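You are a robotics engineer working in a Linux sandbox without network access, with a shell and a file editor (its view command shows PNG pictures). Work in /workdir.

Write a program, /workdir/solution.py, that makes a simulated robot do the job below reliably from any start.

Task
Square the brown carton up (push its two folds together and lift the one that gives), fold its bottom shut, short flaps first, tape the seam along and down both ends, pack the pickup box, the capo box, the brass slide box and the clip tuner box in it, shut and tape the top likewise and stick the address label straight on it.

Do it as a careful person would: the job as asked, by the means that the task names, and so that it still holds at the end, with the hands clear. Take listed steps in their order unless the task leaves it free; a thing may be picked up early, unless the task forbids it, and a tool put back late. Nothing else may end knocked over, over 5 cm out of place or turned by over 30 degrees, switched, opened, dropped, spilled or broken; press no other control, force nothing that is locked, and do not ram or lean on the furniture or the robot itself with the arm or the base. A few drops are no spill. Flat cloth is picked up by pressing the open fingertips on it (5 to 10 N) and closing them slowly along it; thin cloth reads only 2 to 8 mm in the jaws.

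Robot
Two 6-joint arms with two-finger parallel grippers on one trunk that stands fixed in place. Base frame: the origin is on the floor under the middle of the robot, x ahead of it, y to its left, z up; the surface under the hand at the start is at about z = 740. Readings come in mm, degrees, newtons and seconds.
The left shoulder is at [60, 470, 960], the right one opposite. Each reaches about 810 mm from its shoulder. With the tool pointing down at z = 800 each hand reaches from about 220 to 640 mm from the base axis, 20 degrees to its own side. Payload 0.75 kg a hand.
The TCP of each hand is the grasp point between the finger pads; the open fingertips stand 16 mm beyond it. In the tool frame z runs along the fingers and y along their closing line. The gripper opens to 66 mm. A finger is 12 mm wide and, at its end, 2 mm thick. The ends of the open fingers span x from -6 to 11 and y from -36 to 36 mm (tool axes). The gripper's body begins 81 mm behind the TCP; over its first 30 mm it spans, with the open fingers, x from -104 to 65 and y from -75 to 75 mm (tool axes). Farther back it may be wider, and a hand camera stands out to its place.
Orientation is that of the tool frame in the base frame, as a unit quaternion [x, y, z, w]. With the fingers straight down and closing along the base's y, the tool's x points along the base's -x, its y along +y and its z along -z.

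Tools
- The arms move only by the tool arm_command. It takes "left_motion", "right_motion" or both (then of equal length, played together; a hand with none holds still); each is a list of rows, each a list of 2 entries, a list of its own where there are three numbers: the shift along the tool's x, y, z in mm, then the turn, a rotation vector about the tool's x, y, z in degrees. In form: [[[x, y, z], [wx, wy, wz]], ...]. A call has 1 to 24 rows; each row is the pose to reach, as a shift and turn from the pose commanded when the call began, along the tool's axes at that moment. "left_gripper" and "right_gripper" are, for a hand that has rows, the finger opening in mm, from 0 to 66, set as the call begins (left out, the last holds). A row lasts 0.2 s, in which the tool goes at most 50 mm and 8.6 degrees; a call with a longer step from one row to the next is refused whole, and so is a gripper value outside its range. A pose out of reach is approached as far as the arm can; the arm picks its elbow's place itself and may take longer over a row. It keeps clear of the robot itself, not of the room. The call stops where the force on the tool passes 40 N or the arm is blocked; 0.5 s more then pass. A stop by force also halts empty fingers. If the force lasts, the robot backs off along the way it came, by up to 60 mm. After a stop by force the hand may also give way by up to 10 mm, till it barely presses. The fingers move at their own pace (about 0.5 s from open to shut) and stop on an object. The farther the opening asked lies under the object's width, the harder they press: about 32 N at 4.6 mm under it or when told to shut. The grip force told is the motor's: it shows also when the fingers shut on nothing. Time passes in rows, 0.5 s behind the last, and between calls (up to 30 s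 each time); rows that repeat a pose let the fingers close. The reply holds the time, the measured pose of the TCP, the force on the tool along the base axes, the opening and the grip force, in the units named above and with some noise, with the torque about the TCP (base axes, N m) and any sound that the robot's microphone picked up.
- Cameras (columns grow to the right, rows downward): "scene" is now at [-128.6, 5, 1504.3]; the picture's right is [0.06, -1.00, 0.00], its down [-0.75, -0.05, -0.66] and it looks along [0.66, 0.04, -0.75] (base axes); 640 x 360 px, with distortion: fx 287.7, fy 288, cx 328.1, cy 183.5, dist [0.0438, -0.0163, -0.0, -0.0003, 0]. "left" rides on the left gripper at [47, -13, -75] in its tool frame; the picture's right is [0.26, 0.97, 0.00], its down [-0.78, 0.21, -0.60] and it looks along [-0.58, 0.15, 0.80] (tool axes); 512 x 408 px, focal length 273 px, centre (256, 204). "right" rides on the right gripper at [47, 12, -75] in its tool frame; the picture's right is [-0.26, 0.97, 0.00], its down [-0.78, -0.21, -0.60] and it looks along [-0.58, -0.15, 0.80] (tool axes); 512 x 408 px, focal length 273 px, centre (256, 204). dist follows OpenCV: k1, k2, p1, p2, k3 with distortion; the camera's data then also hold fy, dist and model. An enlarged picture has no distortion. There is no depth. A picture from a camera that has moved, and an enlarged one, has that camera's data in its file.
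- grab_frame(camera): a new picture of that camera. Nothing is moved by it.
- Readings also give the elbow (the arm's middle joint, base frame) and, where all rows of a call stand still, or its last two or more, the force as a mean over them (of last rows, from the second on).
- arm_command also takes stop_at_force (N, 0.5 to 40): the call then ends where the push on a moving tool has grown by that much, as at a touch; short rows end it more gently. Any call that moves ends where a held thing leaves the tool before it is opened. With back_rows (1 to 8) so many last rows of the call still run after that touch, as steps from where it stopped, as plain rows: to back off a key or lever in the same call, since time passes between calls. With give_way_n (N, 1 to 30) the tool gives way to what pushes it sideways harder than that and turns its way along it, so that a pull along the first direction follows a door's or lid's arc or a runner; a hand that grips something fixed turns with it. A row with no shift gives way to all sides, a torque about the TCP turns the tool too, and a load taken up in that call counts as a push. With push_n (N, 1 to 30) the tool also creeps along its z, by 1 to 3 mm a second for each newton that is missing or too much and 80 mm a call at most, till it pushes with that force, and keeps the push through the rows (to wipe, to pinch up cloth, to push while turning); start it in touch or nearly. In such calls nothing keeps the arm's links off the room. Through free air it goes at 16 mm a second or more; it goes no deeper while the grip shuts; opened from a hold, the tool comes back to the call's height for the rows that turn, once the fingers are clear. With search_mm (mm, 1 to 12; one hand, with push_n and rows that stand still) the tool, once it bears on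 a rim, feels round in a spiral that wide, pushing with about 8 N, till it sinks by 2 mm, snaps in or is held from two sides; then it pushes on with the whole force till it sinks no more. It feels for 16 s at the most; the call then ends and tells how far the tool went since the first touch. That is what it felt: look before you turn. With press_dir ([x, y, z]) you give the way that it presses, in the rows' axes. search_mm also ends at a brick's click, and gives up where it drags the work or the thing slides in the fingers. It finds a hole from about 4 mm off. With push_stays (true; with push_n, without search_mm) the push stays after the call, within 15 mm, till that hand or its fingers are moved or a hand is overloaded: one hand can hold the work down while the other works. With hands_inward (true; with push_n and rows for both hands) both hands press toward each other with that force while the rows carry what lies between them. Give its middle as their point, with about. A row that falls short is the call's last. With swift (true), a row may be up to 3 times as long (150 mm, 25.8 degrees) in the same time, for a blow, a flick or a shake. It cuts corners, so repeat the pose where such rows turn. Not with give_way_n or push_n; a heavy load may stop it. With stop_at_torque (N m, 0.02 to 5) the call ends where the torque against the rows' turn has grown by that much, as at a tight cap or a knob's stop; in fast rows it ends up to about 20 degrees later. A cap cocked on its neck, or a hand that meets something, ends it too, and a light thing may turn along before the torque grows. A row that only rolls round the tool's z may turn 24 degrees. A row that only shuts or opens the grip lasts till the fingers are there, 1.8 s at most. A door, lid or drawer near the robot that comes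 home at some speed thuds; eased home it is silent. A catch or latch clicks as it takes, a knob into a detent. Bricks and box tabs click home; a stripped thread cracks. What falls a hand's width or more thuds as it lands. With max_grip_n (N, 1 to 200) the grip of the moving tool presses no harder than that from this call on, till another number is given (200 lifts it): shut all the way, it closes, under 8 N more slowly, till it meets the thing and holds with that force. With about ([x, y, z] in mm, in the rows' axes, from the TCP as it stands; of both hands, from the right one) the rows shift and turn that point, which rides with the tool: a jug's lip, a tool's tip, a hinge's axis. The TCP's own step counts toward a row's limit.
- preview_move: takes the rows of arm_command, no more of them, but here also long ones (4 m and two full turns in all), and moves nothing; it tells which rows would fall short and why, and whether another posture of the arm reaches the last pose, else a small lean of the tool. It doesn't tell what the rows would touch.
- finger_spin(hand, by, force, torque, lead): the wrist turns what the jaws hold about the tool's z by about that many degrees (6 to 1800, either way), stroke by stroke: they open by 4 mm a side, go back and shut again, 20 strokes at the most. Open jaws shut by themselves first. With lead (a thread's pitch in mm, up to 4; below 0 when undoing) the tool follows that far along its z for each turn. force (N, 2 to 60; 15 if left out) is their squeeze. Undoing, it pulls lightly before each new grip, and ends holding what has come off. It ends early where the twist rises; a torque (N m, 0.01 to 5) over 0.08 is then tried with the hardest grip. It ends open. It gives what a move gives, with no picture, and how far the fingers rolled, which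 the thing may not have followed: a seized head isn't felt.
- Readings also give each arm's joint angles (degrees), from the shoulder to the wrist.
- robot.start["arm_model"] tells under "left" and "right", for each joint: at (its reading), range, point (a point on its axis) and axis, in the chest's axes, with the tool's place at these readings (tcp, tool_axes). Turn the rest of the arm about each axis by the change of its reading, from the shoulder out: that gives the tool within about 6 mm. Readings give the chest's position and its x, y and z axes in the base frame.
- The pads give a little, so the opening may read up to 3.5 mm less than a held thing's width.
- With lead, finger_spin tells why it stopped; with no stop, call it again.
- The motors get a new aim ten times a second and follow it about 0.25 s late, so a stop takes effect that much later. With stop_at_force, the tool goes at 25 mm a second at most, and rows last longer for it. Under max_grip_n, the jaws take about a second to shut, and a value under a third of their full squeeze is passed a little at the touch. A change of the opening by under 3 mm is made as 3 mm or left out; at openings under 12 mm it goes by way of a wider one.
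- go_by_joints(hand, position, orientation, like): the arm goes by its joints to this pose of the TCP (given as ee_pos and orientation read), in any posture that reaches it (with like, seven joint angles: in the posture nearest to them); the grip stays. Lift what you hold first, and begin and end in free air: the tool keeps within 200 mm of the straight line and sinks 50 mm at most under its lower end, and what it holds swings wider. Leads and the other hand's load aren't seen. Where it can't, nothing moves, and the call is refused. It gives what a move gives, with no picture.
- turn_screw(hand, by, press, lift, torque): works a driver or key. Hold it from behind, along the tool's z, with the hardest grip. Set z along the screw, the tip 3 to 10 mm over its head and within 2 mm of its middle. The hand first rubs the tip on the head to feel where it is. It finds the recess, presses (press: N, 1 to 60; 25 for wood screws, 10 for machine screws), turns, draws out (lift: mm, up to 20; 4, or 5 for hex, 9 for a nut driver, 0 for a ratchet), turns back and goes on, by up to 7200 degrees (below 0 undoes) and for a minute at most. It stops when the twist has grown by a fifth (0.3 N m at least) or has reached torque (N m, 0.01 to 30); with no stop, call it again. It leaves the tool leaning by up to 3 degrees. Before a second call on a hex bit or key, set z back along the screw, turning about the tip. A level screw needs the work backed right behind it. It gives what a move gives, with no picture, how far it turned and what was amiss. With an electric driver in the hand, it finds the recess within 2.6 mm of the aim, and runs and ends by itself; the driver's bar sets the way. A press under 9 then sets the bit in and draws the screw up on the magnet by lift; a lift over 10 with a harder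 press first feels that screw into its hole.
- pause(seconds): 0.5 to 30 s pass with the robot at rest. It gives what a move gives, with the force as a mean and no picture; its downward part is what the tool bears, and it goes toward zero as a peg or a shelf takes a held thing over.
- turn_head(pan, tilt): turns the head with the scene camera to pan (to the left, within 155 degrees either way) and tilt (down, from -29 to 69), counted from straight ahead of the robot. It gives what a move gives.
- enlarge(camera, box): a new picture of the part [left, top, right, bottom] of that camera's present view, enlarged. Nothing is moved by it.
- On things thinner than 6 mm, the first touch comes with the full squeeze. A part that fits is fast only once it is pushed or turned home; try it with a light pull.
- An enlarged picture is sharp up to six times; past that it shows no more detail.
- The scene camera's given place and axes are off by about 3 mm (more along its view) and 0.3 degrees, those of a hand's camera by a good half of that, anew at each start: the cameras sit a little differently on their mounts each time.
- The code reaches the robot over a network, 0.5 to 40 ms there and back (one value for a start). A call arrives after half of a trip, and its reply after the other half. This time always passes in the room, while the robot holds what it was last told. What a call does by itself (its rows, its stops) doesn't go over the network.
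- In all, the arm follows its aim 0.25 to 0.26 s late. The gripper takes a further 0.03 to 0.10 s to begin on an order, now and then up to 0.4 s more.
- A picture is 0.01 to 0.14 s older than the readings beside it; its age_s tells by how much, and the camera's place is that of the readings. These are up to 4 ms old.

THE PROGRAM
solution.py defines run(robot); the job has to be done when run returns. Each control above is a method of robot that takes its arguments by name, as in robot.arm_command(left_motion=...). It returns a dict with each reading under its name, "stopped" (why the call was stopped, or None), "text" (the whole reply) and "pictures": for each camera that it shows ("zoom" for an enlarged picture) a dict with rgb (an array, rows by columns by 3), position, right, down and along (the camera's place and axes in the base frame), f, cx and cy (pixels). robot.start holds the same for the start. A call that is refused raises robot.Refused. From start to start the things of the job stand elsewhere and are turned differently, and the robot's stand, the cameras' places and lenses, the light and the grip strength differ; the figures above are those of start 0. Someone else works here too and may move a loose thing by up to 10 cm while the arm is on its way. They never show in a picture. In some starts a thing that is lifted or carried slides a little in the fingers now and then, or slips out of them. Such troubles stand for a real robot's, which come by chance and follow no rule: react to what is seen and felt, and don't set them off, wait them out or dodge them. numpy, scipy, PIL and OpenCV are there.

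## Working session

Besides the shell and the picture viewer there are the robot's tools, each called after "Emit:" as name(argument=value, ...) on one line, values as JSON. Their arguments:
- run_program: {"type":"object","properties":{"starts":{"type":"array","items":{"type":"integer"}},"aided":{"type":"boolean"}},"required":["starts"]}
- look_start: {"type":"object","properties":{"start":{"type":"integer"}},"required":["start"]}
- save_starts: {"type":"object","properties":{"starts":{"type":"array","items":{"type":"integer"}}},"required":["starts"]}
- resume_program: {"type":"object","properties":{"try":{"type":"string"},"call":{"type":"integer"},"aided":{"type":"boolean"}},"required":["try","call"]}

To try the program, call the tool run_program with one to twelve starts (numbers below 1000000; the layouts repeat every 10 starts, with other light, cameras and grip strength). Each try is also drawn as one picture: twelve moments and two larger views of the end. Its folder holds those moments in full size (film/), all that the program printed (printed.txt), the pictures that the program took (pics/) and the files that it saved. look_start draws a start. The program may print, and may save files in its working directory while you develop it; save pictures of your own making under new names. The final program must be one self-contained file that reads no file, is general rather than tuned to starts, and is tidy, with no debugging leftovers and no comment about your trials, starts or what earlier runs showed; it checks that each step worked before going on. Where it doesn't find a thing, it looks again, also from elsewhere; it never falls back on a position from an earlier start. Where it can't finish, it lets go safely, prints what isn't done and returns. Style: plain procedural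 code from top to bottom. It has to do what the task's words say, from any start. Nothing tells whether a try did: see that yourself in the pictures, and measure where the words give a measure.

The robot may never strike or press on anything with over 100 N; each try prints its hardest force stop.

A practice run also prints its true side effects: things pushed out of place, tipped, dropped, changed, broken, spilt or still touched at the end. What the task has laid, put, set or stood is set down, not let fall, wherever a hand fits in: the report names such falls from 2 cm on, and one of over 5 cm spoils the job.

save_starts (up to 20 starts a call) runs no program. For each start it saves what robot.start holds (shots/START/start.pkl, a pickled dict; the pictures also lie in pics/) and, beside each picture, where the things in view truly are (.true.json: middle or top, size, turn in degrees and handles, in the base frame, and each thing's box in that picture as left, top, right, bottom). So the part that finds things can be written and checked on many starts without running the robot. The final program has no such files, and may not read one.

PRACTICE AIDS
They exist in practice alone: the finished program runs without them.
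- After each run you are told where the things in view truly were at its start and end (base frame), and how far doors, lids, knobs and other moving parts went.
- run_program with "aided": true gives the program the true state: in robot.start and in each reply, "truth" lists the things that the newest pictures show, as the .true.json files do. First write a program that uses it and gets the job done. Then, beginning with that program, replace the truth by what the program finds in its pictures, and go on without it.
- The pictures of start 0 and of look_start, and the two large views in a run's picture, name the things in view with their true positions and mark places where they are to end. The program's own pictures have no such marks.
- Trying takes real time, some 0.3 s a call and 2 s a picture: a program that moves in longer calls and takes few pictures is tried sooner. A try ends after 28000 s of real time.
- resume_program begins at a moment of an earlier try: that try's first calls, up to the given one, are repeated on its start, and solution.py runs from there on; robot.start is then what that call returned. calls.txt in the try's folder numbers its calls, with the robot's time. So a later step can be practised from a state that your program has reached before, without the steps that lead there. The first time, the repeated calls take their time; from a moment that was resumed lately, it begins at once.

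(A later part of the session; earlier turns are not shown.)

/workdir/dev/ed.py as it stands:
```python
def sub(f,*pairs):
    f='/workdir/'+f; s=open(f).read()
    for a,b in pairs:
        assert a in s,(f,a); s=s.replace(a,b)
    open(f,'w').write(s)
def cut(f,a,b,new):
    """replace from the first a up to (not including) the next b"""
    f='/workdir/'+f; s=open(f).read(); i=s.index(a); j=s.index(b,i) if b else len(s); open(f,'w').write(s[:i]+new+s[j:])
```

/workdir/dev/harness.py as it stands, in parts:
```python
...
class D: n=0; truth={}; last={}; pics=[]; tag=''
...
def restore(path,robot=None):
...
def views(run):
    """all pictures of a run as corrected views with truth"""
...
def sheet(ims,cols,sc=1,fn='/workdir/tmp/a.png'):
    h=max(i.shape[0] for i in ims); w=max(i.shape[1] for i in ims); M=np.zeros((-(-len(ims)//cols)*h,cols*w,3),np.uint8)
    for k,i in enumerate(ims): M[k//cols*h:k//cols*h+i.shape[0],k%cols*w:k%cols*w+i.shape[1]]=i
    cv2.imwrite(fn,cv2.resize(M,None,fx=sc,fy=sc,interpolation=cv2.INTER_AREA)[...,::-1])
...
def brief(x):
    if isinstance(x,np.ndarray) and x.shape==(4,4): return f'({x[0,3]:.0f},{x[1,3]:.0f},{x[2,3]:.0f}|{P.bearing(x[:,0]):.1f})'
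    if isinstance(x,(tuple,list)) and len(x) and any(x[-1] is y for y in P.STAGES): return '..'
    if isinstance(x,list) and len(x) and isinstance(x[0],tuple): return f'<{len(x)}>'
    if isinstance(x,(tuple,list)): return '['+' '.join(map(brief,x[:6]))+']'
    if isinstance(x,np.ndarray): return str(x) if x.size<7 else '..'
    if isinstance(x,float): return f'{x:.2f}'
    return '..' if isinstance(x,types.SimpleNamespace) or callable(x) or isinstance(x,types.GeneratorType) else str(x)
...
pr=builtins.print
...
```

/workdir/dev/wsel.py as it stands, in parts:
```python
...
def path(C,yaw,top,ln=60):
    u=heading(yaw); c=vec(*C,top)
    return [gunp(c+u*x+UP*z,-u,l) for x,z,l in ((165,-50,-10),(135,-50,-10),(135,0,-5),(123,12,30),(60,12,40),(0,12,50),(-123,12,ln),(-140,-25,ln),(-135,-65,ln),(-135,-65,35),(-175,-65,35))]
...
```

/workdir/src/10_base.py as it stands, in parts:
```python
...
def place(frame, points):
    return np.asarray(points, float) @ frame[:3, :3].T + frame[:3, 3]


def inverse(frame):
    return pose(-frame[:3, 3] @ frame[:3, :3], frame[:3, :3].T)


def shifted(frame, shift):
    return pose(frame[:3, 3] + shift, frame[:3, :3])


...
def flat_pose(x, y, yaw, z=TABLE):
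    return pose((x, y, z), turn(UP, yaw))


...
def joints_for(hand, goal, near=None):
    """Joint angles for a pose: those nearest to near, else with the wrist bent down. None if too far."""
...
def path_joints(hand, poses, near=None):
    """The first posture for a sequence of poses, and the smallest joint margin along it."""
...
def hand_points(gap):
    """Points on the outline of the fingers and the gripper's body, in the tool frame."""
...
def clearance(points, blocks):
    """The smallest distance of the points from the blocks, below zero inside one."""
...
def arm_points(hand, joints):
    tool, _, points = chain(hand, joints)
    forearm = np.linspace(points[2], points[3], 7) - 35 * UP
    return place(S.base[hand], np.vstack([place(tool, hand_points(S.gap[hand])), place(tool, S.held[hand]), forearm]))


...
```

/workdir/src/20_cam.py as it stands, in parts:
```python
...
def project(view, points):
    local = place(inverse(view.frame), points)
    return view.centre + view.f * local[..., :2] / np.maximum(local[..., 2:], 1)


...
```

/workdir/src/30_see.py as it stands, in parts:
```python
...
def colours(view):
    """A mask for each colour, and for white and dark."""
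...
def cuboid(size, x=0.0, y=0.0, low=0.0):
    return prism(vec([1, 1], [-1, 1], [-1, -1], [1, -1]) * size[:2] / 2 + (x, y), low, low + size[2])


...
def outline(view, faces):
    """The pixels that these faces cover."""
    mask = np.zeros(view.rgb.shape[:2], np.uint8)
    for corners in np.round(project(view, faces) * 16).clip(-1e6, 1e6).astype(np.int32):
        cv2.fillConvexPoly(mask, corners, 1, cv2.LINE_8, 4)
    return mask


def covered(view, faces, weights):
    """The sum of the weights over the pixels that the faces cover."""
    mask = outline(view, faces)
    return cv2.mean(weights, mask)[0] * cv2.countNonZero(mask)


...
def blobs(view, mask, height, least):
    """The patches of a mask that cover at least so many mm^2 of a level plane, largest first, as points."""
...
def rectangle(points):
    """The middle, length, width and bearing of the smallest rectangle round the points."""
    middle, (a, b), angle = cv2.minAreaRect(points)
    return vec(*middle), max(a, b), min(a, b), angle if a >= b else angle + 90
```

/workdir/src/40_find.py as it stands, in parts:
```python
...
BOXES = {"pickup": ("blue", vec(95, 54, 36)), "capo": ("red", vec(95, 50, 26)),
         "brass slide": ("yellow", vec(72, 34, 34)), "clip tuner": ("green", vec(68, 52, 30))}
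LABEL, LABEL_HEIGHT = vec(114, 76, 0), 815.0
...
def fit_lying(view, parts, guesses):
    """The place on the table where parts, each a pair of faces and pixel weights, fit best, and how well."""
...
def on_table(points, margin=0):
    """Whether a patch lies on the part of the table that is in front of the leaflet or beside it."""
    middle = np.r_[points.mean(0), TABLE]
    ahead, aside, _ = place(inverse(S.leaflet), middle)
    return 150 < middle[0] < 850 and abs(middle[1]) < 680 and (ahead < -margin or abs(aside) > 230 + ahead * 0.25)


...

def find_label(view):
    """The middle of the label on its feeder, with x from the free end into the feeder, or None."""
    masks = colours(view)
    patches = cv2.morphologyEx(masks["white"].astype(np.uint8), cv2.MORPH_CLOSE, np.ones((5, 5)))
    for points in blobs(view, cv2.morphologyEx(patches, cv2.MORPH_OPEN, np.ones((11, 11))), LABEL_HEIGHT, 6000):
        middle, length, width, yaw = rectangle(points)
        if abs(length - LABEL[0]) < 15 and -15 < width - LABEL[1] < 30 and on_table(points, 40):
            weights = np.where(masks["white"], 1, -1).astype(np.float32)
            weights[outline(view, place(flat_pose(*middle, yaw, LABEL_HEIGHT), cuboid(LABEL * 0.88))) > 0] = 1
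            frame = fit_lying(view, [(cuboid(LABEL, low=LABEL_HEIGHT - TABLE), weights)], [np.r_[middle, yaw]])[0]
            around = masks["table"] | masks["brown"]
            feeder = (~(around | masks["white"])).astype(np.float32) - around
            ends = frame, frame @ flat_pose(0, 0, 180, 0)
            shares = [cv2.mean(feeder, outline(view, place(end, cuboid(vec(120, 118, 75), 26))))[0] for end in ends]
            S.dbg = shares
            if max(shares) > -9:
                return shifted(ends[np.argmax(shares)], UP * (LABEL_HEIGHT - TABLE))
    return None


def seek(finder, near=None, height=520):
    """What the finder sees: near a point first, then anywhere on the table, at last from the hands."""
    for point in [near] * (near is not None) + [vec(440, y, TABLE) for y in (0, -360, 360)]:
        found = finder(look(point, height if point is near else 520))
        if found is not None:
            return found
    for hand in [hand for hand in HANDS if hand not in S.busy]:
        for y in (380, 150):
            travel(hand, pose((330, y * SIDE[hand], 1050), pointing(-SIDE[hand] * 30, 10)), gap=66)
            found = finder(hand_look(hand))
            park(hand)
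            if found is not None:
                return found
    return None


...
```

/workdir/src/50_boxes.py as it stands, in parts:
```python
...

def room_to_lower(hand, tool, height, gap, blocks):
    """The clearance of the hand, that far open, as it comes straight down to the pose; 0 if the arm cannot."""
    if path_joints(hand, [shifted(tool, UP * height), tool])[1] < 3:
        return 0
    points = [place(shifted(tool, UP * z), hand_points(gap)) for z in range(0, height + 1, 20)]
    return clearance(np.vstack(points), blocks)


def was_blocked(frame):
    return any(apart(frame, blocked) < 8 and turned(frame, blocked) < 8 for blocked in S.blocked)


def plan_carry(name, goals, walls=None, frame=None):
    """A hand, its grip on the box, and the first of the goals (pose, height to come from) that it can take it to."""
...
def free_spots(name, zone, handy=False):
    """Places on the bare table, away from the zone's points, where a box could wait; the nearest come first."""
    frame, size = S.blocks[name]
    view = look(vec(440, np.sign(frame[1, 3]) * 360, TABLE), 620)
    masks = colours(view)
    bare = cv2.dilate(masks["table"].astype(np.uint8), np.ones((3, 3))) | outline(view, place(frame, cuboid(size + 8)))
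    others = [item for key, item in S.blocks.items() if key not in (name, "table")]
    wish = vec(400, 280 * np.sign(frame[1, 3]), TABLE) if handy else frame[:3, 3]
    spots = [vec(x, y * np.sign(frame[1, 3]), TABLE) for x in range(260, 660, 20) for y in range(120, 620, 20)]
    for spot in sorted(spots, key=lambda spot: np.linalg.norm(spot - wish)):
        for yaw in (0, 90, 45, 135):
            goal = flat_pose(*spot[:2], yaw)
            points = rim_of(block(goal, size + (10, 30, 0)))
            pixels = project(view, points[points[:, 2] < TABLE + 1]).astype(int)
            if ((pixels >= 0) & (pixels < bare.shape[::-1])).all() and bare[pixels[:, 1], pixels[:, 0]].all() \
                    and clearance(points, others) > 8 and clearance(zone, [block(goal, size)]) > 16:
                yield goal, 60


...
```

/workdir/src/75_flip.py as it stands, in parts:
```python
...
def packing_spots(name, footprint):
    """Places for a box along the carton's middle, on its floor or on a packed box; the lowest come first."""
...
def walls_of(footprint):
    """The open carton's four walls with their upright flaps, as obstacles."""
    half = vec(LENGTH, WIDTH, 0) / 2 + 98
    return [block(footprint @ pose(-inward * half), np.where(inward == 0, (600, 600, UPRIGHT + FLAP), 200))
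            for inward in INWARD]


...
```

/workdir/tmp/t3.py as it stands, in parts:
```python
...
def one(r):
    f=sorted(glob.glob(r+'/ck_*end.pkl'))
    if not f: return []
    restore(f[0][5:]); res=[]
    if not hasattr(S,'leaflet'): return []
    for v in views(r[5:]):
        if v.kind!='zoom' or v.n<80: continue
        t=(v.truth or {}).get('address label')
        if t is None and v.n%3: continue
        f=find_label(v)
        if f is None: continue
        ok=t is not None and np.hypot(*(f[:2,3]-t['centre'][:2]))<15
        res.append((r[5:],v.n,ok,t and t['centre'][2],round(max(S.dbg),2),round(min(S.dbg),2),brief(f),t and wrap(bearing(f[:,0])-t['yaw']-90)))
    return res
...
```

```bash
cd /workdir; python - <<'E'
import sys; sys.path.insert(0,'dev')
from ed import *
cut('src/40_find.py','def find_label','def seek','''def find_label(view):
    """The middle of the label on its feeder, with x from the free end into the feeder, or None."""
    masks = colours(view)
    around = masks["table"] | masks["brown"]
    feeder, dark = cuboid(vec(120, 118, 75), 26), (~(around | masks["white"])).astype(np.float32) - around
    patches = cv2.morphologyEx(masks["white"].astype(np.uint8), cv2.MORPH_CLOSE, np.ones((5, 5)))
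    for points in blobs(view, cv2.morphologyEx(patches, cv2.MORPH_OPEN, np.ones((11, 11))), LABEL_HEIGHT, 6000):
        middle, length, width, yaw = rectangle(points)
        whole = in_picture(view, np.c_[points, np.full(len(points), LABEL_HEIGHT)])
        if whole and abs(length - LABEL[0]) < 15 and -15 < width - LABEL[1] < 30 and on_table(points, 40):
            weights = np.where(masks["white"], 1, -1).astype(np.float32)
            weights[outline(view, place(flat_pose(*middle, yaw, LABEL_HEIGHT), cuboid(LABEL * 0.88))) > 0] = 1
            frame = fit_lying(view, [(cuboid(LABEL, low=LABEL_HEIGHT - TABLE), weights)], [np.r_[middle, yaw]])[0]
            ends = frame, frame @ flat_pose(0, 0, 180, 0)
            frame = max(ends, key=lambda end: covered(view, place(end, feeder), dark))
            if cv2.mean(dark, outline(view, place(frame, feeder)))[0] > 0.2:
                return shifted(frame, UP * (LABEL_HEIGHT - TABLE))
    return None


''')
sub('src/30_see.py',('def covered(','''def in_picture(view, points):
    pixels = project(view, points)
    return ((pixels > 1) & (pixels < vec(*view.rgb.shape[1::-1]) - 2)).all()


def covered('''))
sub('src/50_boxes.py',('''            pixels = project(view, points[points[:, 2] < TABLE + 1]).astype(int)
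            if ((pixels >= 0) & (pixels < bare.shape[::-1])).all() and bare[pixels[:, 1], pixels[:, 0]].all() \\
''','''            columns, rows = project(view, points[points[:, 2] < TABLE + 1]).astype(int).T
            if in_picture(view, points) and bare[rows, columns].all() \\
'''))
E
sed -i 's/round(max(S.dbg),2),round(min(S.dbg),2)/0,0/; s/^pr(.flipped.*/pr("flipped",[r[:2] for r in good if abs(r[7])>10])/; /sorted(good/d' tmp/t3.py; python tmp/t3.py
```

```text
404 [0. 0. 0. 0. 0.] diff [0. 0. 0. 0. 0.]
flipped [('116_start209', 171), ('116_start209', 178), ('116_start209', 262), ('116_start209', 281), ('116_start209', 286), ('116_start209', 329), ('116_start209', 345), ('116_start209', 350), ('117_start202', 173), ('117_start202', 259), ('117_start202', 287), ('117_start202', 312), ('117_start202', 317), ('117_start202', 358), ('117_start204', 298), ('117_start204', 302), ('117_start204', 353), ('117_start204', 376), ('119_start312', 173), ('119_start312', 259), ('119_start312', 275), ('119_start312', 280), ('119_start319', 209), ('119_start319', 216), ('119_start319', 300), ('119_start319', 316), ('119_start319', 321), ('119_start319', 362), ('119_start319', 621), ('119_start319', 637), ('119_start319', 642)]
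0
```

```bash
cd /workdir; cat > tmp/t2.py <<'E'
import sys; sys.path.insert(0,'/workdir/dev')
from harness import *
from prog import *
import glob
ims=[]
for r,ns in (('119_start312',(173,259)),('119_start319',(209,362))):
    restore(sorted(glob.glob('runs/'+r+'/ck_*end.pkl'))[0][5:])
    for v in views(r):
        if v.n in ns: ims+= [v.rgb]
sheet(ims,2,.7)
E
python tmp/t2.py; cat src/20_cam.py | sed -n 1,62p
```

```text
# ---------------------------------------------------------------- cameras

def as_view(picture, camera="scene"):
    rotation = Rotation.from_matrix(np.column_stack([picture[k] for k in ("right", "down", "along")])).as_matrix()
    return SimpleNamespace(rgb=np.asarray(picture["rgb"]), frame=pose(picture["position"], rotation),
                           f=picture["f"], centre=vec(picture["cx"], picture["cy"]) - 0.5, camera=camera)


def corrected(view, error):
    return SimpleNamespace(**{**vars(view), "frame": error @ view.frame})


def project(view, points):
    local = place(inverse(view.frame), points)
    return view.centre + view.f * local[..., :2] / np.maximum(local[..., 2:], 1)


def on_plane(view, pixels, point, normal=UP):
    """Where the rays through the pixels meet a plane."""
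    flat = (np.asarray(pixels, float) - view.centre) / view.f
    rays = flat @ view.frame[:3, :2].T + view.frame[:3, 2]
    origin = view.frame[:3, 3]
    return origin + rays * ((point - origin) @ normal / (rays @ normal))[..., None]


def look(point, height):
    """An enlarged picture from the head camera that is so many mm high at a point."""
    size = np.array(S.head.rgb.shape[1::-1])
    half = size * min(height * S.head.f / place(inverse(S.head.frame), point)[2] / size[1], 1) / 2
    middle = np.clip(project(S.head, point), half, size - half)
    reply = S.robot.enlarge(camera="scene", box=[int(v) for v in np.r_[middle - half, middle + half]])
    return corrected(as_view(reply["pictures"]["zoom"]), S.head_error)


def camera_error(hand, joints):
    return tool_pose(hand, joints + S.offset[hand]) @ S.mount_error[hand] @ inverse(read_pose(hand, joints))


def hand_picture(hand):
    """A picture from a hand's camera. It is older than the readings, so the arm first has to come to rest."""
    S.reading = S.robot.pause(seconds=0.5)
    return as_view(S.robot.grab_frame(camera=hand)["pictures"][hand], hand)


def hand_look(hand):
    """A picture from a hand's camera, with the place where that camera truly is."""
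    view = hand_picture(hand)
    return corrected(view, camera_error(hand, read_joints(hand)))


def grey(view):
    return cv2.cvtColor(view.rgb, cv2.COLOR_RGB2GRAY)


def local_contrast(image):
    mean = cv2.GaussianBlur(image.astype(np.float32), (0, 0), 8)
    return np.clip(128 + 200 * (image - mean) / (mean + 10), 0, 255).astype(np.uint8)


# ---------------------------------------------------------------- calibration
```

View /workdir/tmp/a.png

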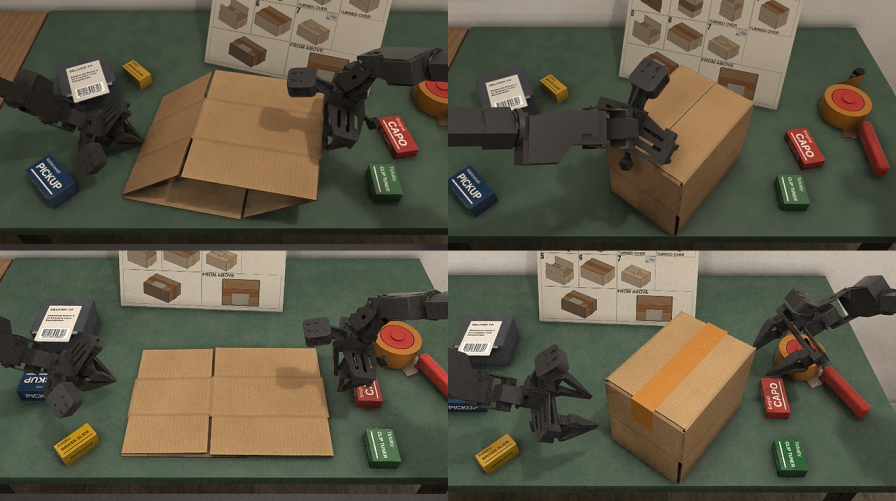

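```bash
cd /workdir; cat > tmp/t2.py <<'E'
import sys; sys.path.insert(0,'/workdir/dev')
from harness import *
from prog import *
import glob
ims=[]
for r,a,b,c in (('119_start305',553,590,(667,675)),('119_start310',229,266,(333,341))):
    restore(sorted(glob.glob('runs/'+r+'/ck_*end.pkl'))[0][5:])
    V=views(r); pr([(v.n,v.kind) for v in V if a<=v.n<=b or c[0]<=v.n<=c[1]])
    for v in V:
        if a<=v.n<=b or c[0]<=v.n<=c[1]:
            im=v.rgb.copy(); cv2.putText(im,str(v.n),(5,25),0,.8,(0,255,255),2); ims.append(im[:358])
sheet(ims,5,.45)
E
python tmp/t2.py
```

```text
[(553, 'zoom'), (555, 'zoom'), (560, 'zoom'), (582, 'zoom'), (584, 'zoom'), (585, 'zoom'), (589, 'right'), (668, 'zoom'), (669, 'zoom'), (673, 'right')]
[(229, 'zoom'), (231, 'zoom'), (236, 'zoom'), (259, 'zoom'), (261, 'zoom'), (262, 'zoom'), (266, 'right'), (334, 'zoom'), (335, 'zoom'), (339, 'right')]
```

View /workdir/tmp/a.png

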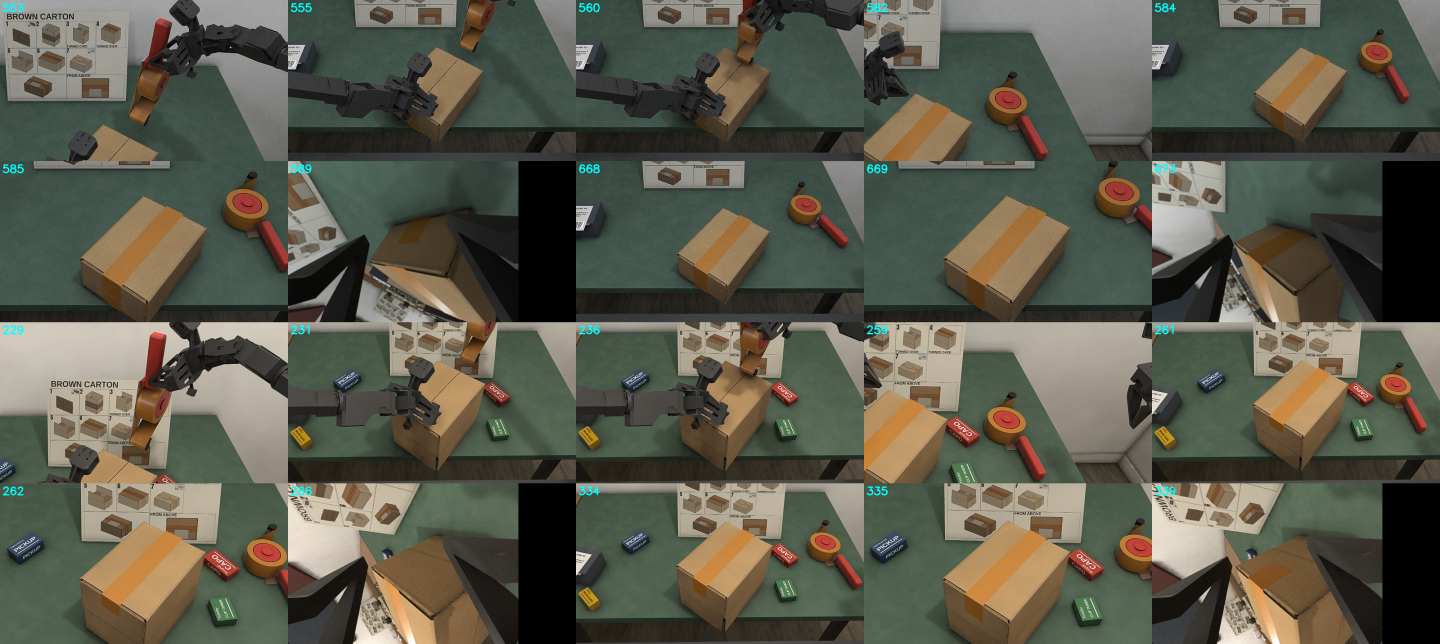

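```bash
cd /workdir; cat > tmp/t2.py <<'E'
import sys; sys.path.insert(0,'/workdir/dev')
from harness import *
from prog import *
import glob
ims=[]
for r,ns in (('119_start317',(456,472,488,505,522,546)),('119_start319',(141,154,436,451,466,481,496,511)),('119_start316',(385,418)),('119_start305',(398,429))):
    for n in ns:
        restore(f'{r}/ck_{n}_carry_box.pkl'); name=S.unpacked[0] if n>300 else 'brass slide'
        fr,size=S.blocks[name]; t=D.truth[name+' box']
        pr(r,n,name,brief(fr),size,t['centre'],t['yaw'],t.get('tilt'),len(S.blocked),[joints_for('right',b) for b in S.blocked[-1:]] if '317' in r else '')
V=views('119_start319'); 
for v in V:
    if 141<=v.n<=154 or 436<=v.n<=466 :
        im=v.rgb.copy(); cv2.putText(im,str(v.n),(5,25),0,.8,(0,255,255),2); ims.append(im[:358])
sheet(ims,5,.45)
E
python tmp/t2.py; sed -n 464,470p runs/119_start317/calls.txt
```

```text
119_start317 456 clip tuner (297,-481,740|-0.5) [68. 52. 30.] [298.0, -479.0, 755.0] 0.0 0 0 []
119_start317 472 clip tuner (297,-481,740|-0.3) [68. 52. 30.] [298.0, -479.0, 755.0] 0.0 0 1 [array([  -3.8,    4.8,  162.8,  172.9,   11.8, -176. ])]
119_start317 488 clip tuner (296,-481,740|-1.9) [68. 52. 30.] [298.0, -479.0, 755.0] 0.0 0 2 [array([  -3.8,    5.6,  160.9,  171.9,   10.8, -175.1])]
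119_start317 505 clip tuner (296,-481,740|-0.9) [68. 52. 30.] [298.0, -479.0, 755.0] 0.0 0 3 [array([  -3. ,    6.4,  159.1,  176.8,    9.7, -177.7])]
119_start317 522 clip tuner (296,-481,740|-0.7) [68. 52. 30.] [298.0, -479.0, 755.0] 0.0 0 4 [array([  -3.7,    4. ,  164.7,  174.2,   12.9, -177. ])]
119_start317 546 clip tuner (338,-279,740|-1.9) [68. 52. 30.] [338.0, -277.0, 755.0] 0.0 0 4 [array([  -3.7,    4. ,  164.7,  174.2,   12.9, -177. ])]
119_start319 141 brass slide (309,354,740|158.8) [72. 34. 34.] [318.0, 352.0, 757.0] 159.0 0 0 
119_start319 154 brass slide (325,294,740|160.9) [72. 34. 34.] [333.0, 291.0, 757.0] 161.0 0 0 
119_start319 436 brass slide (299,303,740|135.0) [72. 34. 34.] [308.0, 300.0, 757.0] -45.0 0 0 
119_start319 451 brass slide (299,302,740|134.4) [72. 34. 34.] [308.0, 300.0, 757.0] -45.0 0 1 
119_start319 466 brass slide (299,302,740|134.5) [72. 34. 34.] [308.0, 300.0, 757.0] -45.0 0 2 
119_start319 481 brass slide (299,302,740|134.4) [72. 34. 34.] [308.0, 300.0, 757.0] -45.0 0 3 
119_start319 496 brass slide (300,303,740|135.7) [72. 34. 34.] [309.0, 300.0, 757.0] -45.0 0 4 
119_start319 511 brass slide (299,303,740|134.4) [72. 34. 34.] [309.0, 300.0, 757.0] -45.0 0 5 
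119_start316 385 capo (420,-278,740|1.7) [95. 50. 26.] [416.0, -277.0, 753.0] -178.0 0 0 
119_start316 418 capo (426,-278,740|0.5) [95. 50. 26.] [424.0, -277.0, 753.0] -178.0 0 2 
119_start305 398 brass slide (355,355,740|90.0) [72. 34. 34.] [353.0, 359.0, 757.0] -90.0 0 0 
119_start305 429 brass slide (350,356,740|90.0) [72. 34. 34.] [348.0, 359.0, 757.0] -90.0 0 2 
464 895.2 s arm_command
465 896.5 s arm_command
466 897.8 s arm_command
467 898.5 s arm_command
468 899.3 s go_by_joints
469 901.7 s arm_command
470 901.7 s enlarge
```

View /workdir/tmp/a.png

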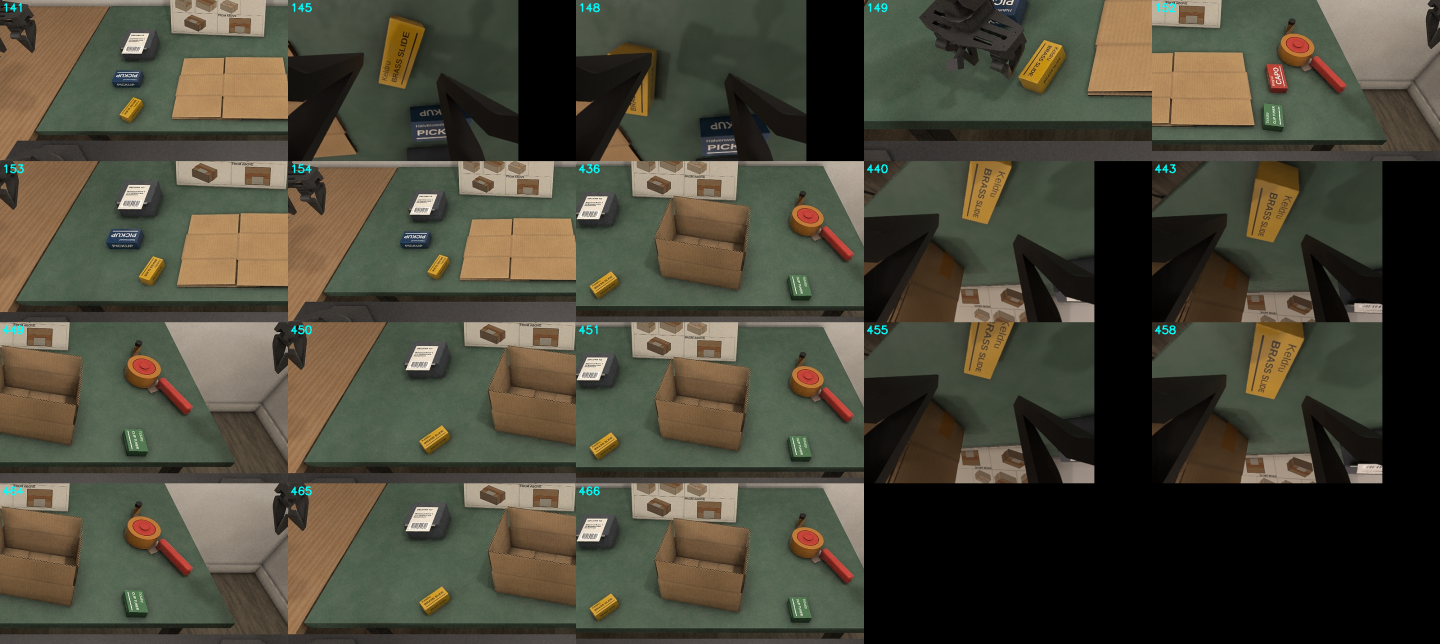

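```bash
cd /workdir; cat > tmp/t2.py <<'E'
import sys; sys.path.insert(0,'/workdir/dev')
from harness import *
from prog import *
import glob
for r,ns in (('119_start317',(456,472,488,505,522,546)),('119_start319',(436,451,466,481,496,511)),('119_start316',(385,418)),('119_start305',(398,429))):
    for n in ns:
        restore(f'{r}/ck_{n}_carry_box.pkl'); name=S.unpacked[0]
        fr,size=S.blocks[name]; fp=S.blocks['carton'][0]
        inside=packing_spots(name,fp),walls_of(fp)
        p=plan_carry(name,*inside)
        if p is None: pr(r,n,'no direct'); continue
        hand,held,goal,h=p
        j0=joints_for(hand,shifted(fr@held,UP*60)); j1=joints_for(hand,fr@held,j0); g0=joints_for(hand,shifted(goal@held,UP*h)); g1=joints_for(hand,goal@held,g0)
        pr(r[-3:],n,name[:5],hand,'pitch',round(np.degrees(np.arccos(-held[2,2]))),held[:3,3].round(),(j0-S.offset[hand]).round(),(j1-S.offset[hand]).round(),'room',round(clearance(arm_points(hand,j1),[b for k,b in S.blocks.items() if k not in (name,'table')])),'| goal',place(inverse(fp),goal[:3,3]).round(),(g1-S.offset[hand]).round(), round(room_to_lower(hand,goal@held,h,size[1]+8,inside[1])))
E
python tmp/t2.py; sed -n 437,449p runs/119_start319/calls.txt | tr '\n' ';'
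```

```text
317 456 clip  right pitch 24 [-7.  0. 35.] [ -4. -16. 160.   8.  12. -11.] [ -4.   5. 163.  -6. -11.   4.] room 16 | goal [-45.   0.  43.] [ 52.  49.  63.  16.  48. -36.] 7
317 472 clip  right pitch 24 [ 3.  0. 35.] [ -4. -14. 159.   9.  12. -11.] [ -4.   6. 161.  -7. -10.   4.] room 22 | goal [-45.   0.  43.] [ 53.  50.  60.  15.  50. -35.] 7
317 488 clip  right pitch 24 [13.  0. 35.] [ -3. -12. 157.   4.  12.  -4.] [ -3.   7. 159.  -2.  -9.   2.] room 23 | goal [-45.   0.  43.] [ 53.  53.  56.  15.  52. -34.] 7
317 505 clip  right pitch 24 [-16.   0.  35.] [ -4. -18. 162.   7.  12.  -9.] [ -4.   4. 165.  -5. -12.   3.] room 6 | goal [-45.  -0.  43.] [ 52.  47.  67.  17.  47. -38.] 7
119_start317 522 no direct
317 546 clip  right pitch 24 [-7.  0. 35.] [ 45.   5. 137. -39.  28.  81.] [ 45.  17. 138. -63.  20. 107.] room 49 | goal [-45.   0.  43.] [ 52.  49.  63.  16.  48. -36.] 7
319 436 brass left pitch 24 [ 7. -0. 39.] [ 33.  -6. 150.  20.  10. -34.] [ 33.  10. 152. -50. -11.  36.] room 27 | goal [45.  0. 33.] [ 52.  51.  61.  19.  51. -59.] 7
319 451 brass left pitch 24 [-4.  0. 39.] [ 33.  -4. 148.  20.  10. -33.] [ 33.  11. 150. -57. -10.  43.] room 31 | goal [45.  0. 33.] [ 53.  52.  57.  18.  52. -57.] 7
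319 466 brass left pitch 24 [17. -0. 39.] [ 32.  -7. 152.  23.  10. -37.] [ 32.   9. 154. -48. -12.  33.] room 20 | goal [45. -0. 33.] [ 51.  49.  63.  20.  50. -60.] 7
319 481 brass left pitch 24 [-14.   0.  39.] [ 34.  -3. 146.  18.  10. -31.] [ 34.  12. 148. -63. -10.  50.] room 36 | goal [45.  0. 33.] [ 54.  54.  54.  18.  53. -56.] 7
319 496 brass left pitch 24 [27. -0. 39.] [ 32.  -9. 154.  22.   9. -35.] [ 32.   8. 156. -41. -13.  27.] room 14 | goal [45.  0. 33.] [ 51.  48.  66.  20.  49. -62.] 7
319 511 brass left pitch 0 [ 0.  0. 27.] [ 37.   6. 133.  -4.  38.  -8.] [ 37.  17. 134.  -4.  25.  -8.] room 51 | goal [-45.   0.  43.] [ 52.  49.  61.  -3.  66. -48.] 7
316 385 capo right pitch 0 [13.  0. 22.] [ 26.  25. 103.   4.  52.  27.] [ 26.  32. 104.   4.  43.  27.] room 31 | goal [54.  0.  7.] [ 51.  52.  63.   4.  65. -27.] 7
316 418 capo right pitch 24 [-7.  0. 31.] [ 33.  14. 123. -27.  25.  62.] [ 33.  24. 124. -45.  17.  80.] room 32 | goal [-54.   0.  43.] [ 51.  51.  59.  18.  49. -33.] 7
305 398 brass left pitch 24 [-7.  0. 26.] [ 35.  18. 118. -25.  62. 142.] [ 35.  27. 119. -27.  53. 147.] room 99 | goal [45.  0. 33.] [ 51.  53.  59.  21.  56. -57.] 7
305 429 brass left pitch 24 [-7.  0. 26.] [ 35.  18. 119. -25.  62. 143.] [ 36.  27. 119. -27.  53. 148.] room 94 | goal [54.  0. 33.] [ 52.  54.  56.  20.  57. -56.] 7
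437 860.5 s arm_command;438 861.3 s arm_command;439 862.3 s pause;440 862.3 s grab_frame;441 863.5 s arm_command;442 864.5 s pause;443 864.5 s grab_frame;444 866.4 s arm_command;445 868.0 s arm_command;446 869.3 s arm_command;447 872.2 s arm_command;448 873.0 s arm_command;449 873.0 s enlarge;
```

```bash
cd /workdir; python - <<'E'
import sys; sys.path.insert(0,'dev')
from ed import *
cut('src/50_boxes.py','def room_to_lower','def was_blocked','''def room_to_lower(hand, tool, height, gap, blocks):
    """The clearance of the hand, that far open, as it comes straight down to the pose; less if the arm is cramped."""
    way = [shifted(tool, UP * z) for z in np.linspace(height, 0, height // 20 + 1)]
    ease = path_joints(hand, way)[1] / 2
    if ease < 2:
        return ease
    return min(ease, clearance(np.vstack([place(tool, hand_points(gap)) for tool in way]), blocks))


''')
E
time python tmp/t2.py; cat src/60_square.py
```

```text
119_start317 456 no direct
119_start317 472 no direct
119_start317 488 no direct
119_start317 505 no direct
119_start317 522 no direct
317 546 clip  right pitch 24 [-7.  0. 35.] [ 45.   5. 137. -39.  28.  81.] [ 45.  17. 138. -63.  20. 107.] room 49 | goal [-45.   0.  43.] [ 52.  49.  63.  16.  48. -36.] 7
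319 436 brass left pitch 0 [ 0.  0. 27.] [ 37.   6. 132.  -4.  38.  -7.] [ 37.  17. 134.  -4.  25.  -7.] room 52 | goal [-45.   0.  43.] [ 52.  49.  61.  -3.  66. -48.] 7
319 451 brass left pitch 0 [ 0.  0. 27.] [ 37.   6. 132.  -4.  38.  -8.] [ 37.  17. 134.  -4.  25.  -8.] room 51 | goal [-45.   0.  43.] [ 52.  49.  61.  -3.  66. -48.] 7
319 466 brass left pitch 0 [ 0.  0. 27.] [ 37.   6. 132.  -4.  38.  -8.] [ 37.  17. 134.  -4.  25.  -8.] room 52 | goal [-45.   0.  43.] [ 52.  49.  61.  -3.  66. -48.] 7
319 481 brass left pitch 0 [ 0.  0. 27.] [ 37.   6. 132.  -4.  38.  -8.] [ 37.  17. 134.  -4.  25.  -8.] room 51 | goal [-45.   0.  43.] [ 52.  49.  61.  -3.  66. -48.] 7
319 496 brass left pitch 0 [ 0.  0. 27.] [ 37.   6. 132.  -4.  38.  -7.] [ 37.  17. 134.  -4.  25.  -7.] room 53 | goal [-45.   0.  43.] [ 52.  49.  61.  -3.  66. -48.] 7
319 511 brass left pitch 0 [ 0.  0. 27.] [ 37.   6. 133.  -4.  38.  -8.] [ 37.  17. 134.  -4.  25.  -8.] room 51 | goal [-45.   0.  43.] [ 52.  49.  61.  -3.  66. -48.] 7
316 385 capo right pitch 0 [13.  0. 22.] [ 26.  25. 103.   4.  52.  27.] [ 26.  32. 104.   4.  43.  27.] room 31 | goal [54.  0.  7.] [ 51.  52.  63.   4.  65. -27.] 7
316 418 capo right pitch 24 [-7.  0. 31.] [ 33.  14. 123. -27.  25.  62.] [ 33.  24. 124. -45.  17.  80.] room 32 | goal [-54.   0.  43.] [ 51.  51.  59.  18.  49. -33.] 7
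305 398 brass left pitch 24 [-7.  0. 26.] [ 35.  18. 118. -25.  62. 142.] [ 35.  27. 119. -27.  53. 147.] room 99 | goal [45.  0. 33.] [ 51.  53.  59.  21.  56. -57.] 7
305 429 brass left pitch 24 [-7.  0. 26.] [ 35.  18. 119. -25.  62. 143.] [ 36.  27. 119. -27.  53. 148.] room 94 | goal [54.  0. 33.] [ 52.  54.  56.  20.  57. -56.] 7


# ---------------------------------------------------------------- squaring the carton up

def see_tube():
    found = seek(find_tube, vec(430, 20, TABLE + 60))
    need(found is not None, "the carton was not found")
    fold, angle = found[:2]
    left, right = min(0, WIDTH * cos(angle)), max(0, WIDTH * cos(angle)) + LENGTH
    S.blocks["carton"] = block(fold @ pose(X * (left + right) / 2), (right - left + 4, TUBE, WIDTH * sin(angle) + 7))
    return fold, angle


def at_folds(fold, angle, squeeze=0.0, off=vec(0, 0, 0)):
    """The left fingertips at the crease of the left fold, the right fingers against the fold that is to rise."""
    yaw, u = bearing(fold[:, 0]), fold[:3, 0]
    slant = pointing(yaw + np.interp(angle, (40, 85), (25, 0)), 43 + angle / 32) @ turn(UP, 90)
    up_wall = vec(cos(angle), 0, sin(angle)) * np.interp(angle, (30, 50), (0, 8))
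    left = tip_at(place(fold, vec(-4, 0, 3.5) + up_wall + off * (-1, 1, 1)), slant)
    over = np.interp(angle, (55, 90), (0, 1))
    rising = vec(LENGTH + 3 + WIDTH * cos(angle) + 9 * over, 0, max(2, WIDTH * sin(angle) - 6))
    right = tip_at(place(fold, rising + off), pointing(yaw + 180, 12 - 27 * over))
    return {"left": (left, u * squeeze), "right": (right, -u * squeeze - UP * 4.5 * over)}


def move_both(stations, **options):
    return move(**{hand: [station[hand] for station in stations] for hand in HANDS}, **options)


def fingertips(hand):
    return place(actual(hand), TIP)


def on_top_wall(hand, fold, angle, height=0.0, force=0.0):
    """A hand's open fingertips on the lying tube's upper wall, near its own end of it."""
    along, tool = (45, (0, 25)) if hand == "left" else (212, (180, 30))
    point = place(fold, (along + WIDTH * cos(angle), 0, 6 + WIDTH * sin(angle) + height))
    return tip_at(point, pointing(bearing(fold[:, 0]) + tool[0], tool[1])), -UP * force


def flat_zone(fold):
    """Points that the flat carton takes up, and the hands as they come to its folds."""
    fingers = [place(at_folds(fold, 2, off=X * out)[hand][0], hand_points(gap))
               for hand, gap in zip(HANDS, (0, 40)) for out in (0, 12)]
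    return np.vstack(fingers + [place(fold, list(product(np.linspace(0, 410, 11), np.linspace(-135, 135, 7), [8])))])


def work_zone():
    """Points over the table where the carton will stand or bar the way, and at the tape gun and the hand on it."""
    area = vec(*[(S.work[0, 3] + x, y, TABLE + 20) for x in range(-155, 311, 31) for y in range(-222, 182, 31)])
    gun = gun_spot(S.gun)
    return np.vstack([area, place(gun, np.vstack([ROLL[:16, 0], [0 * X]])), gun_hand_points(gun)])


def place_to_open(fold):
    """Where the flat carton can be opened well: where it is, or else as near to that as can be."""
    fixed = [S.blocks[name] for name in ("feeder", "leaflet", "stand", *GUN_PARTS)]

    def merit(spot):
        x, y, _ = place(spot, X * 205)
        off_middle = max(abs(x - S.work[0, 3] - 15) - 80, abs(y - 10) - 70, 0)
        askew = max(abs(bearing(spot[:, 0]) + 90) - 12, 0)
        return min(clearance(flat_zone(spot), fixed), 5 if spot is fold else 12) - off_middle - askew

    if merit(fold) >= 5:
        return fold
    spots = [flat_pose(S.work[0, 3] + x, y, yaw) @ pose(-X * 205)
             for x, y, yaw in product(range(-45, 76, 15), range(-30, 61, 15), (-82, -90, -98))]
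    best = max(spots, key=lambda spot: merit(spot) - apart(spot, fold) / 40 - turned(spot, fold) / 20)
    return best if merit(best) > merit(fold) + 4 else fold


def on_flat(fold, angle, height=0.0, force=0.0):
    """Both hands' open fingertips on the nearly flat carton, well apart."""
    slope, yaw = vec(cos(angle), 0, sin(angle)), bearing(fold[:, 0]) + 90
    return {hand: (tip_at(place(fold, spot + UP * (6 + height)), pointing(yaw - SIDE[hand] * 25, 5)), -UP * force)
            for hand, spot in zip(HANDS, (slope * 60, slope * WIDTH + X * 140))}


def drag_flat(seen, angle, goal):
    """Press on the flat carton, on its near side if it lies far off, and slide it to the goal."""
    nearer = pose(-Y * np.clip(place(seen, X * 310)[0] - 470, 0, 100))
    fold, goal = seen @ nearer, goal @ nearer
    for hand in HANDS:
        travel(hand, on_flat(fold, angle, 60)[hand][0], 60)
    if apart(see_tube()[0], seen) < 14:
        pressed = [on_flat(fold, a, force=5) for a in (angle, angle / 2, 2)]
        move_both([on_flat(fold, angle, 10)] + pressed, step=8, hold=1)
        move_both([on_flat(between(fold, goal, share), 2, force=5) for share in (0.25, 0.5, 0.75, 1)], step=10, swing=2)
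        move_both([on_flat(goal, angle, height) for height in (5, 60)], step=12)


def leave_folds(fold, angle, lifted):
    """Let the lifted fold down again and take the hands off."""
    if not S.adrift:
        move_both([at_folds(fold, a, 4) for a in np.linspace(lifted, angle, 5)], step=10)
    move_both([{hand: tip_at(fingertips(hand) + UP * z - fold[:3, 0] * SIDE[hand] * 14, aim(hand)[:3, :3])
                for hand in HANDS} for z in (1, 90)], step=12)


def opened_to(angle):
    """The lying tube, if it is seen to be opened about so far."""
    found = find_tube(look(vec(430, 20, TABLE + 60), 520))
    return found[:2] if found is not None and abs(found[1] - angle) < 15 else None


def open_tube(seen, angle, squeeze, height):
    """Push the folds together, lift the one that gives and bring the tube to where it will be stood up.

    The flat carton only gives when it is pushed at the height of its crease, so that is felt from the table.
    """
    for hand, gap in zip(HANDS, (0, 40)):
        travel(hand, at_folds(seen, angle, off=vec(12, 0, 60))[hand][0], gap)
    if apart(see_tube()[0], seen) > 14:
        return None
    stopped = move_both([at_folds(seen, angle, off=vec(12, 0, z)) for z in (15, 3, -5)], step=10, hold=1)
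    floor = fingertips("left")[2] - TABLE
    if stopped or floor > 9:
        return leave_folds(seen, angle, angle)
    fold, lifted = shifted(seen, UP * (floor + height - 3.5)), max(40, angle + 10)
    touch = [at_folds(fold, angle, off=X * 12), at_folds(fold, angle, 2), at_folds(fold, angle, 6)]
    if move_both(touch, step=4, hold=1):
        return leave_folds(fold, angle, angle)
    angles = np.linspace(angle, lifted, 12)
    stopped = move_both([at_folds(fold, a, np.interp(a, (15, 40), (squeeze, 8))) for a in angles], step=5, hold=1)
    if stopped or not opened_to(lifted):
        return leave_folds(fold, angle, lifted)
    goal = flat_pose(S.work[0, 3], -30, -80) @ pose(-X * LENGTH / 2)
    stopped = move_both([at_folds(between(fold, goal, share), lifted * (1 - share) + 94 * share, 8 - 5 * share)
                         for share in np.linspace(0, 1, 12)], step=12, swing=3, hold=1)
    return leave_folds(goal, 40, 94) if stopped else opened_to(94) or leave_folds(goal, 40, 94)


def overbend(fold, angle):
    """Bend the tube's creases well past square, so that they spring back to square."""
    u = fold[:3, 0]
    move(left=[shifted(actual("left"), shift) for shift in (-u * 40 + UP * 20, -u * 60 + UP * 200)], step=30)
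    move(left=[on_top_wall("left", fold, angle, height) for height in (40, 12)], grips={"left": 60})
    move(left=on_top_wall("left", fold, angle, force=6), step=6, hold=1)
    move(right=[shifted(actual("right"), shift) for shift in (u * 25, u * 40 + UP * 60)])
    move(right=[on_top_wall("right", fold, angle, height) for height in (40, 12)], grips={"right": 60})
    move(right=on_top_wall("right", fold, angle, force=5), step=6, hold=1)
    nudge("left", UP * 40, UP * 90 - u * 220, step=30)
    sway_tube(fold, angle, 146)


def sway_tube(fold, start, end):
    """With the right fingers on the upper wall, lean the tube from one angle to another, and let it come back."""
    move(right=[on_top_wall("right", fold, angle, force=4) for angle in np.linspace(start, end, 8)], step=14, hold=1)
    move(right=[on_top_wall("right", fold, angle, force=4) for angle in np.linspace(end, 90, 8)], step=14, hold=1)
    move(right=on_top_wall("right", fold, 90, 50), step=8)


def square_carton():
    pushes = cycle([(14, 2.9), (15, 1.9), (15, 3.9), (16, 2.9)])
    survey()
    for _ in range(12):
        park(*HANDS)
        fold, angle = see_tube()
        if abs(angle - 90) < 5:
            return
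        if angle > 70:
            travel("right", on_top_wall("right", fold, angle, 40)[0], 60)
            move(right=[on_top_wall("right", fold, angle, 10), on_top_wall("right", fold, angle, force=5)], step=8)
            sway_tube(fold, angle, 145 if angle < 90 else 35)
            continue
        angle, goal = 2.5 if angle < 6 else angle, place_to_open(fold)
        if angle < 6:
            clear_zone(np.vstack([flat_zone(between(fold, goal, share)) for share in (0.5, 1)] + [work_zone()]))
        if goal is not fold:
            drag_flat(fold, angle, goal)
            continue
        opened = open_tube(fold, angle, *next(pushes))
        if opened is not None:
            overbend(*opened)
    raise Failed("the carton could not be squared up")


def stand_carton():
    """Take the lying tube by its upper bottom flap and stand it, bottom up, at the work place."""
    for _ in range(3):
        fold, angle = see_tube()
        held = pose((WIDTH * cos(angle) - 45, 24 - TUBE, WIDTH + 4), axes(heading(50), UP))
        lying, standing = fold @ pose((LENGTH / 2, TUBE / 2, 0)), S.work @ pose(-Y * (WIDTH / 2 + 2))
        midway = flat_pose(*place(S.work, 0 * X)[:2], bearing(fold[:, 0])) @ pose(-Y * (WIDTH / 2 + 2))
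        way = [lying @ held @ pose(-UP * 65), lying @ held]
        way += [between(lying, midway, sin(tilt)) @ pose(UP * 12, turn(X, -tilt)) @ held for tilt in range(0, 91, 10)]
        way += [between(midway, standing, share) @ pose(UP * 12, turn(X, -90)) @ held for share in (0.33, 0.67, 1)]
        way += [standing @ pose(-UP, turn(X, -90)) @ held @ pose(-UP * back) for back in (0, 75)]
        way = max(way, [tool @ pose(0, turn(UP, 180)) for tool in way], key=lambda way: path_joints("left", way)[1])
        travel("left", way[0], 60)
        if apart(see_tube()[0], fold) < 12:
            move(left=way[1], step=15)
            grip("left", 0)
            move(left=way[2:-2], step=15, swing=5)
            move(left=way[-2], step=5, hold=1)
            grip("left", 50)
            move(left=way[-1], step=15)
            S.blocks["carton"] = block(S.work, (LENGTH, WIDTH, TUBE))
        park("left")
        if see_standing(BOTTOM_UP, [OPEN]) is not None:
            return
    raise Failed("the carton could not be stood on its top")
real	0m1.090s
user	0m1.261s
sys	0m0.028s
```

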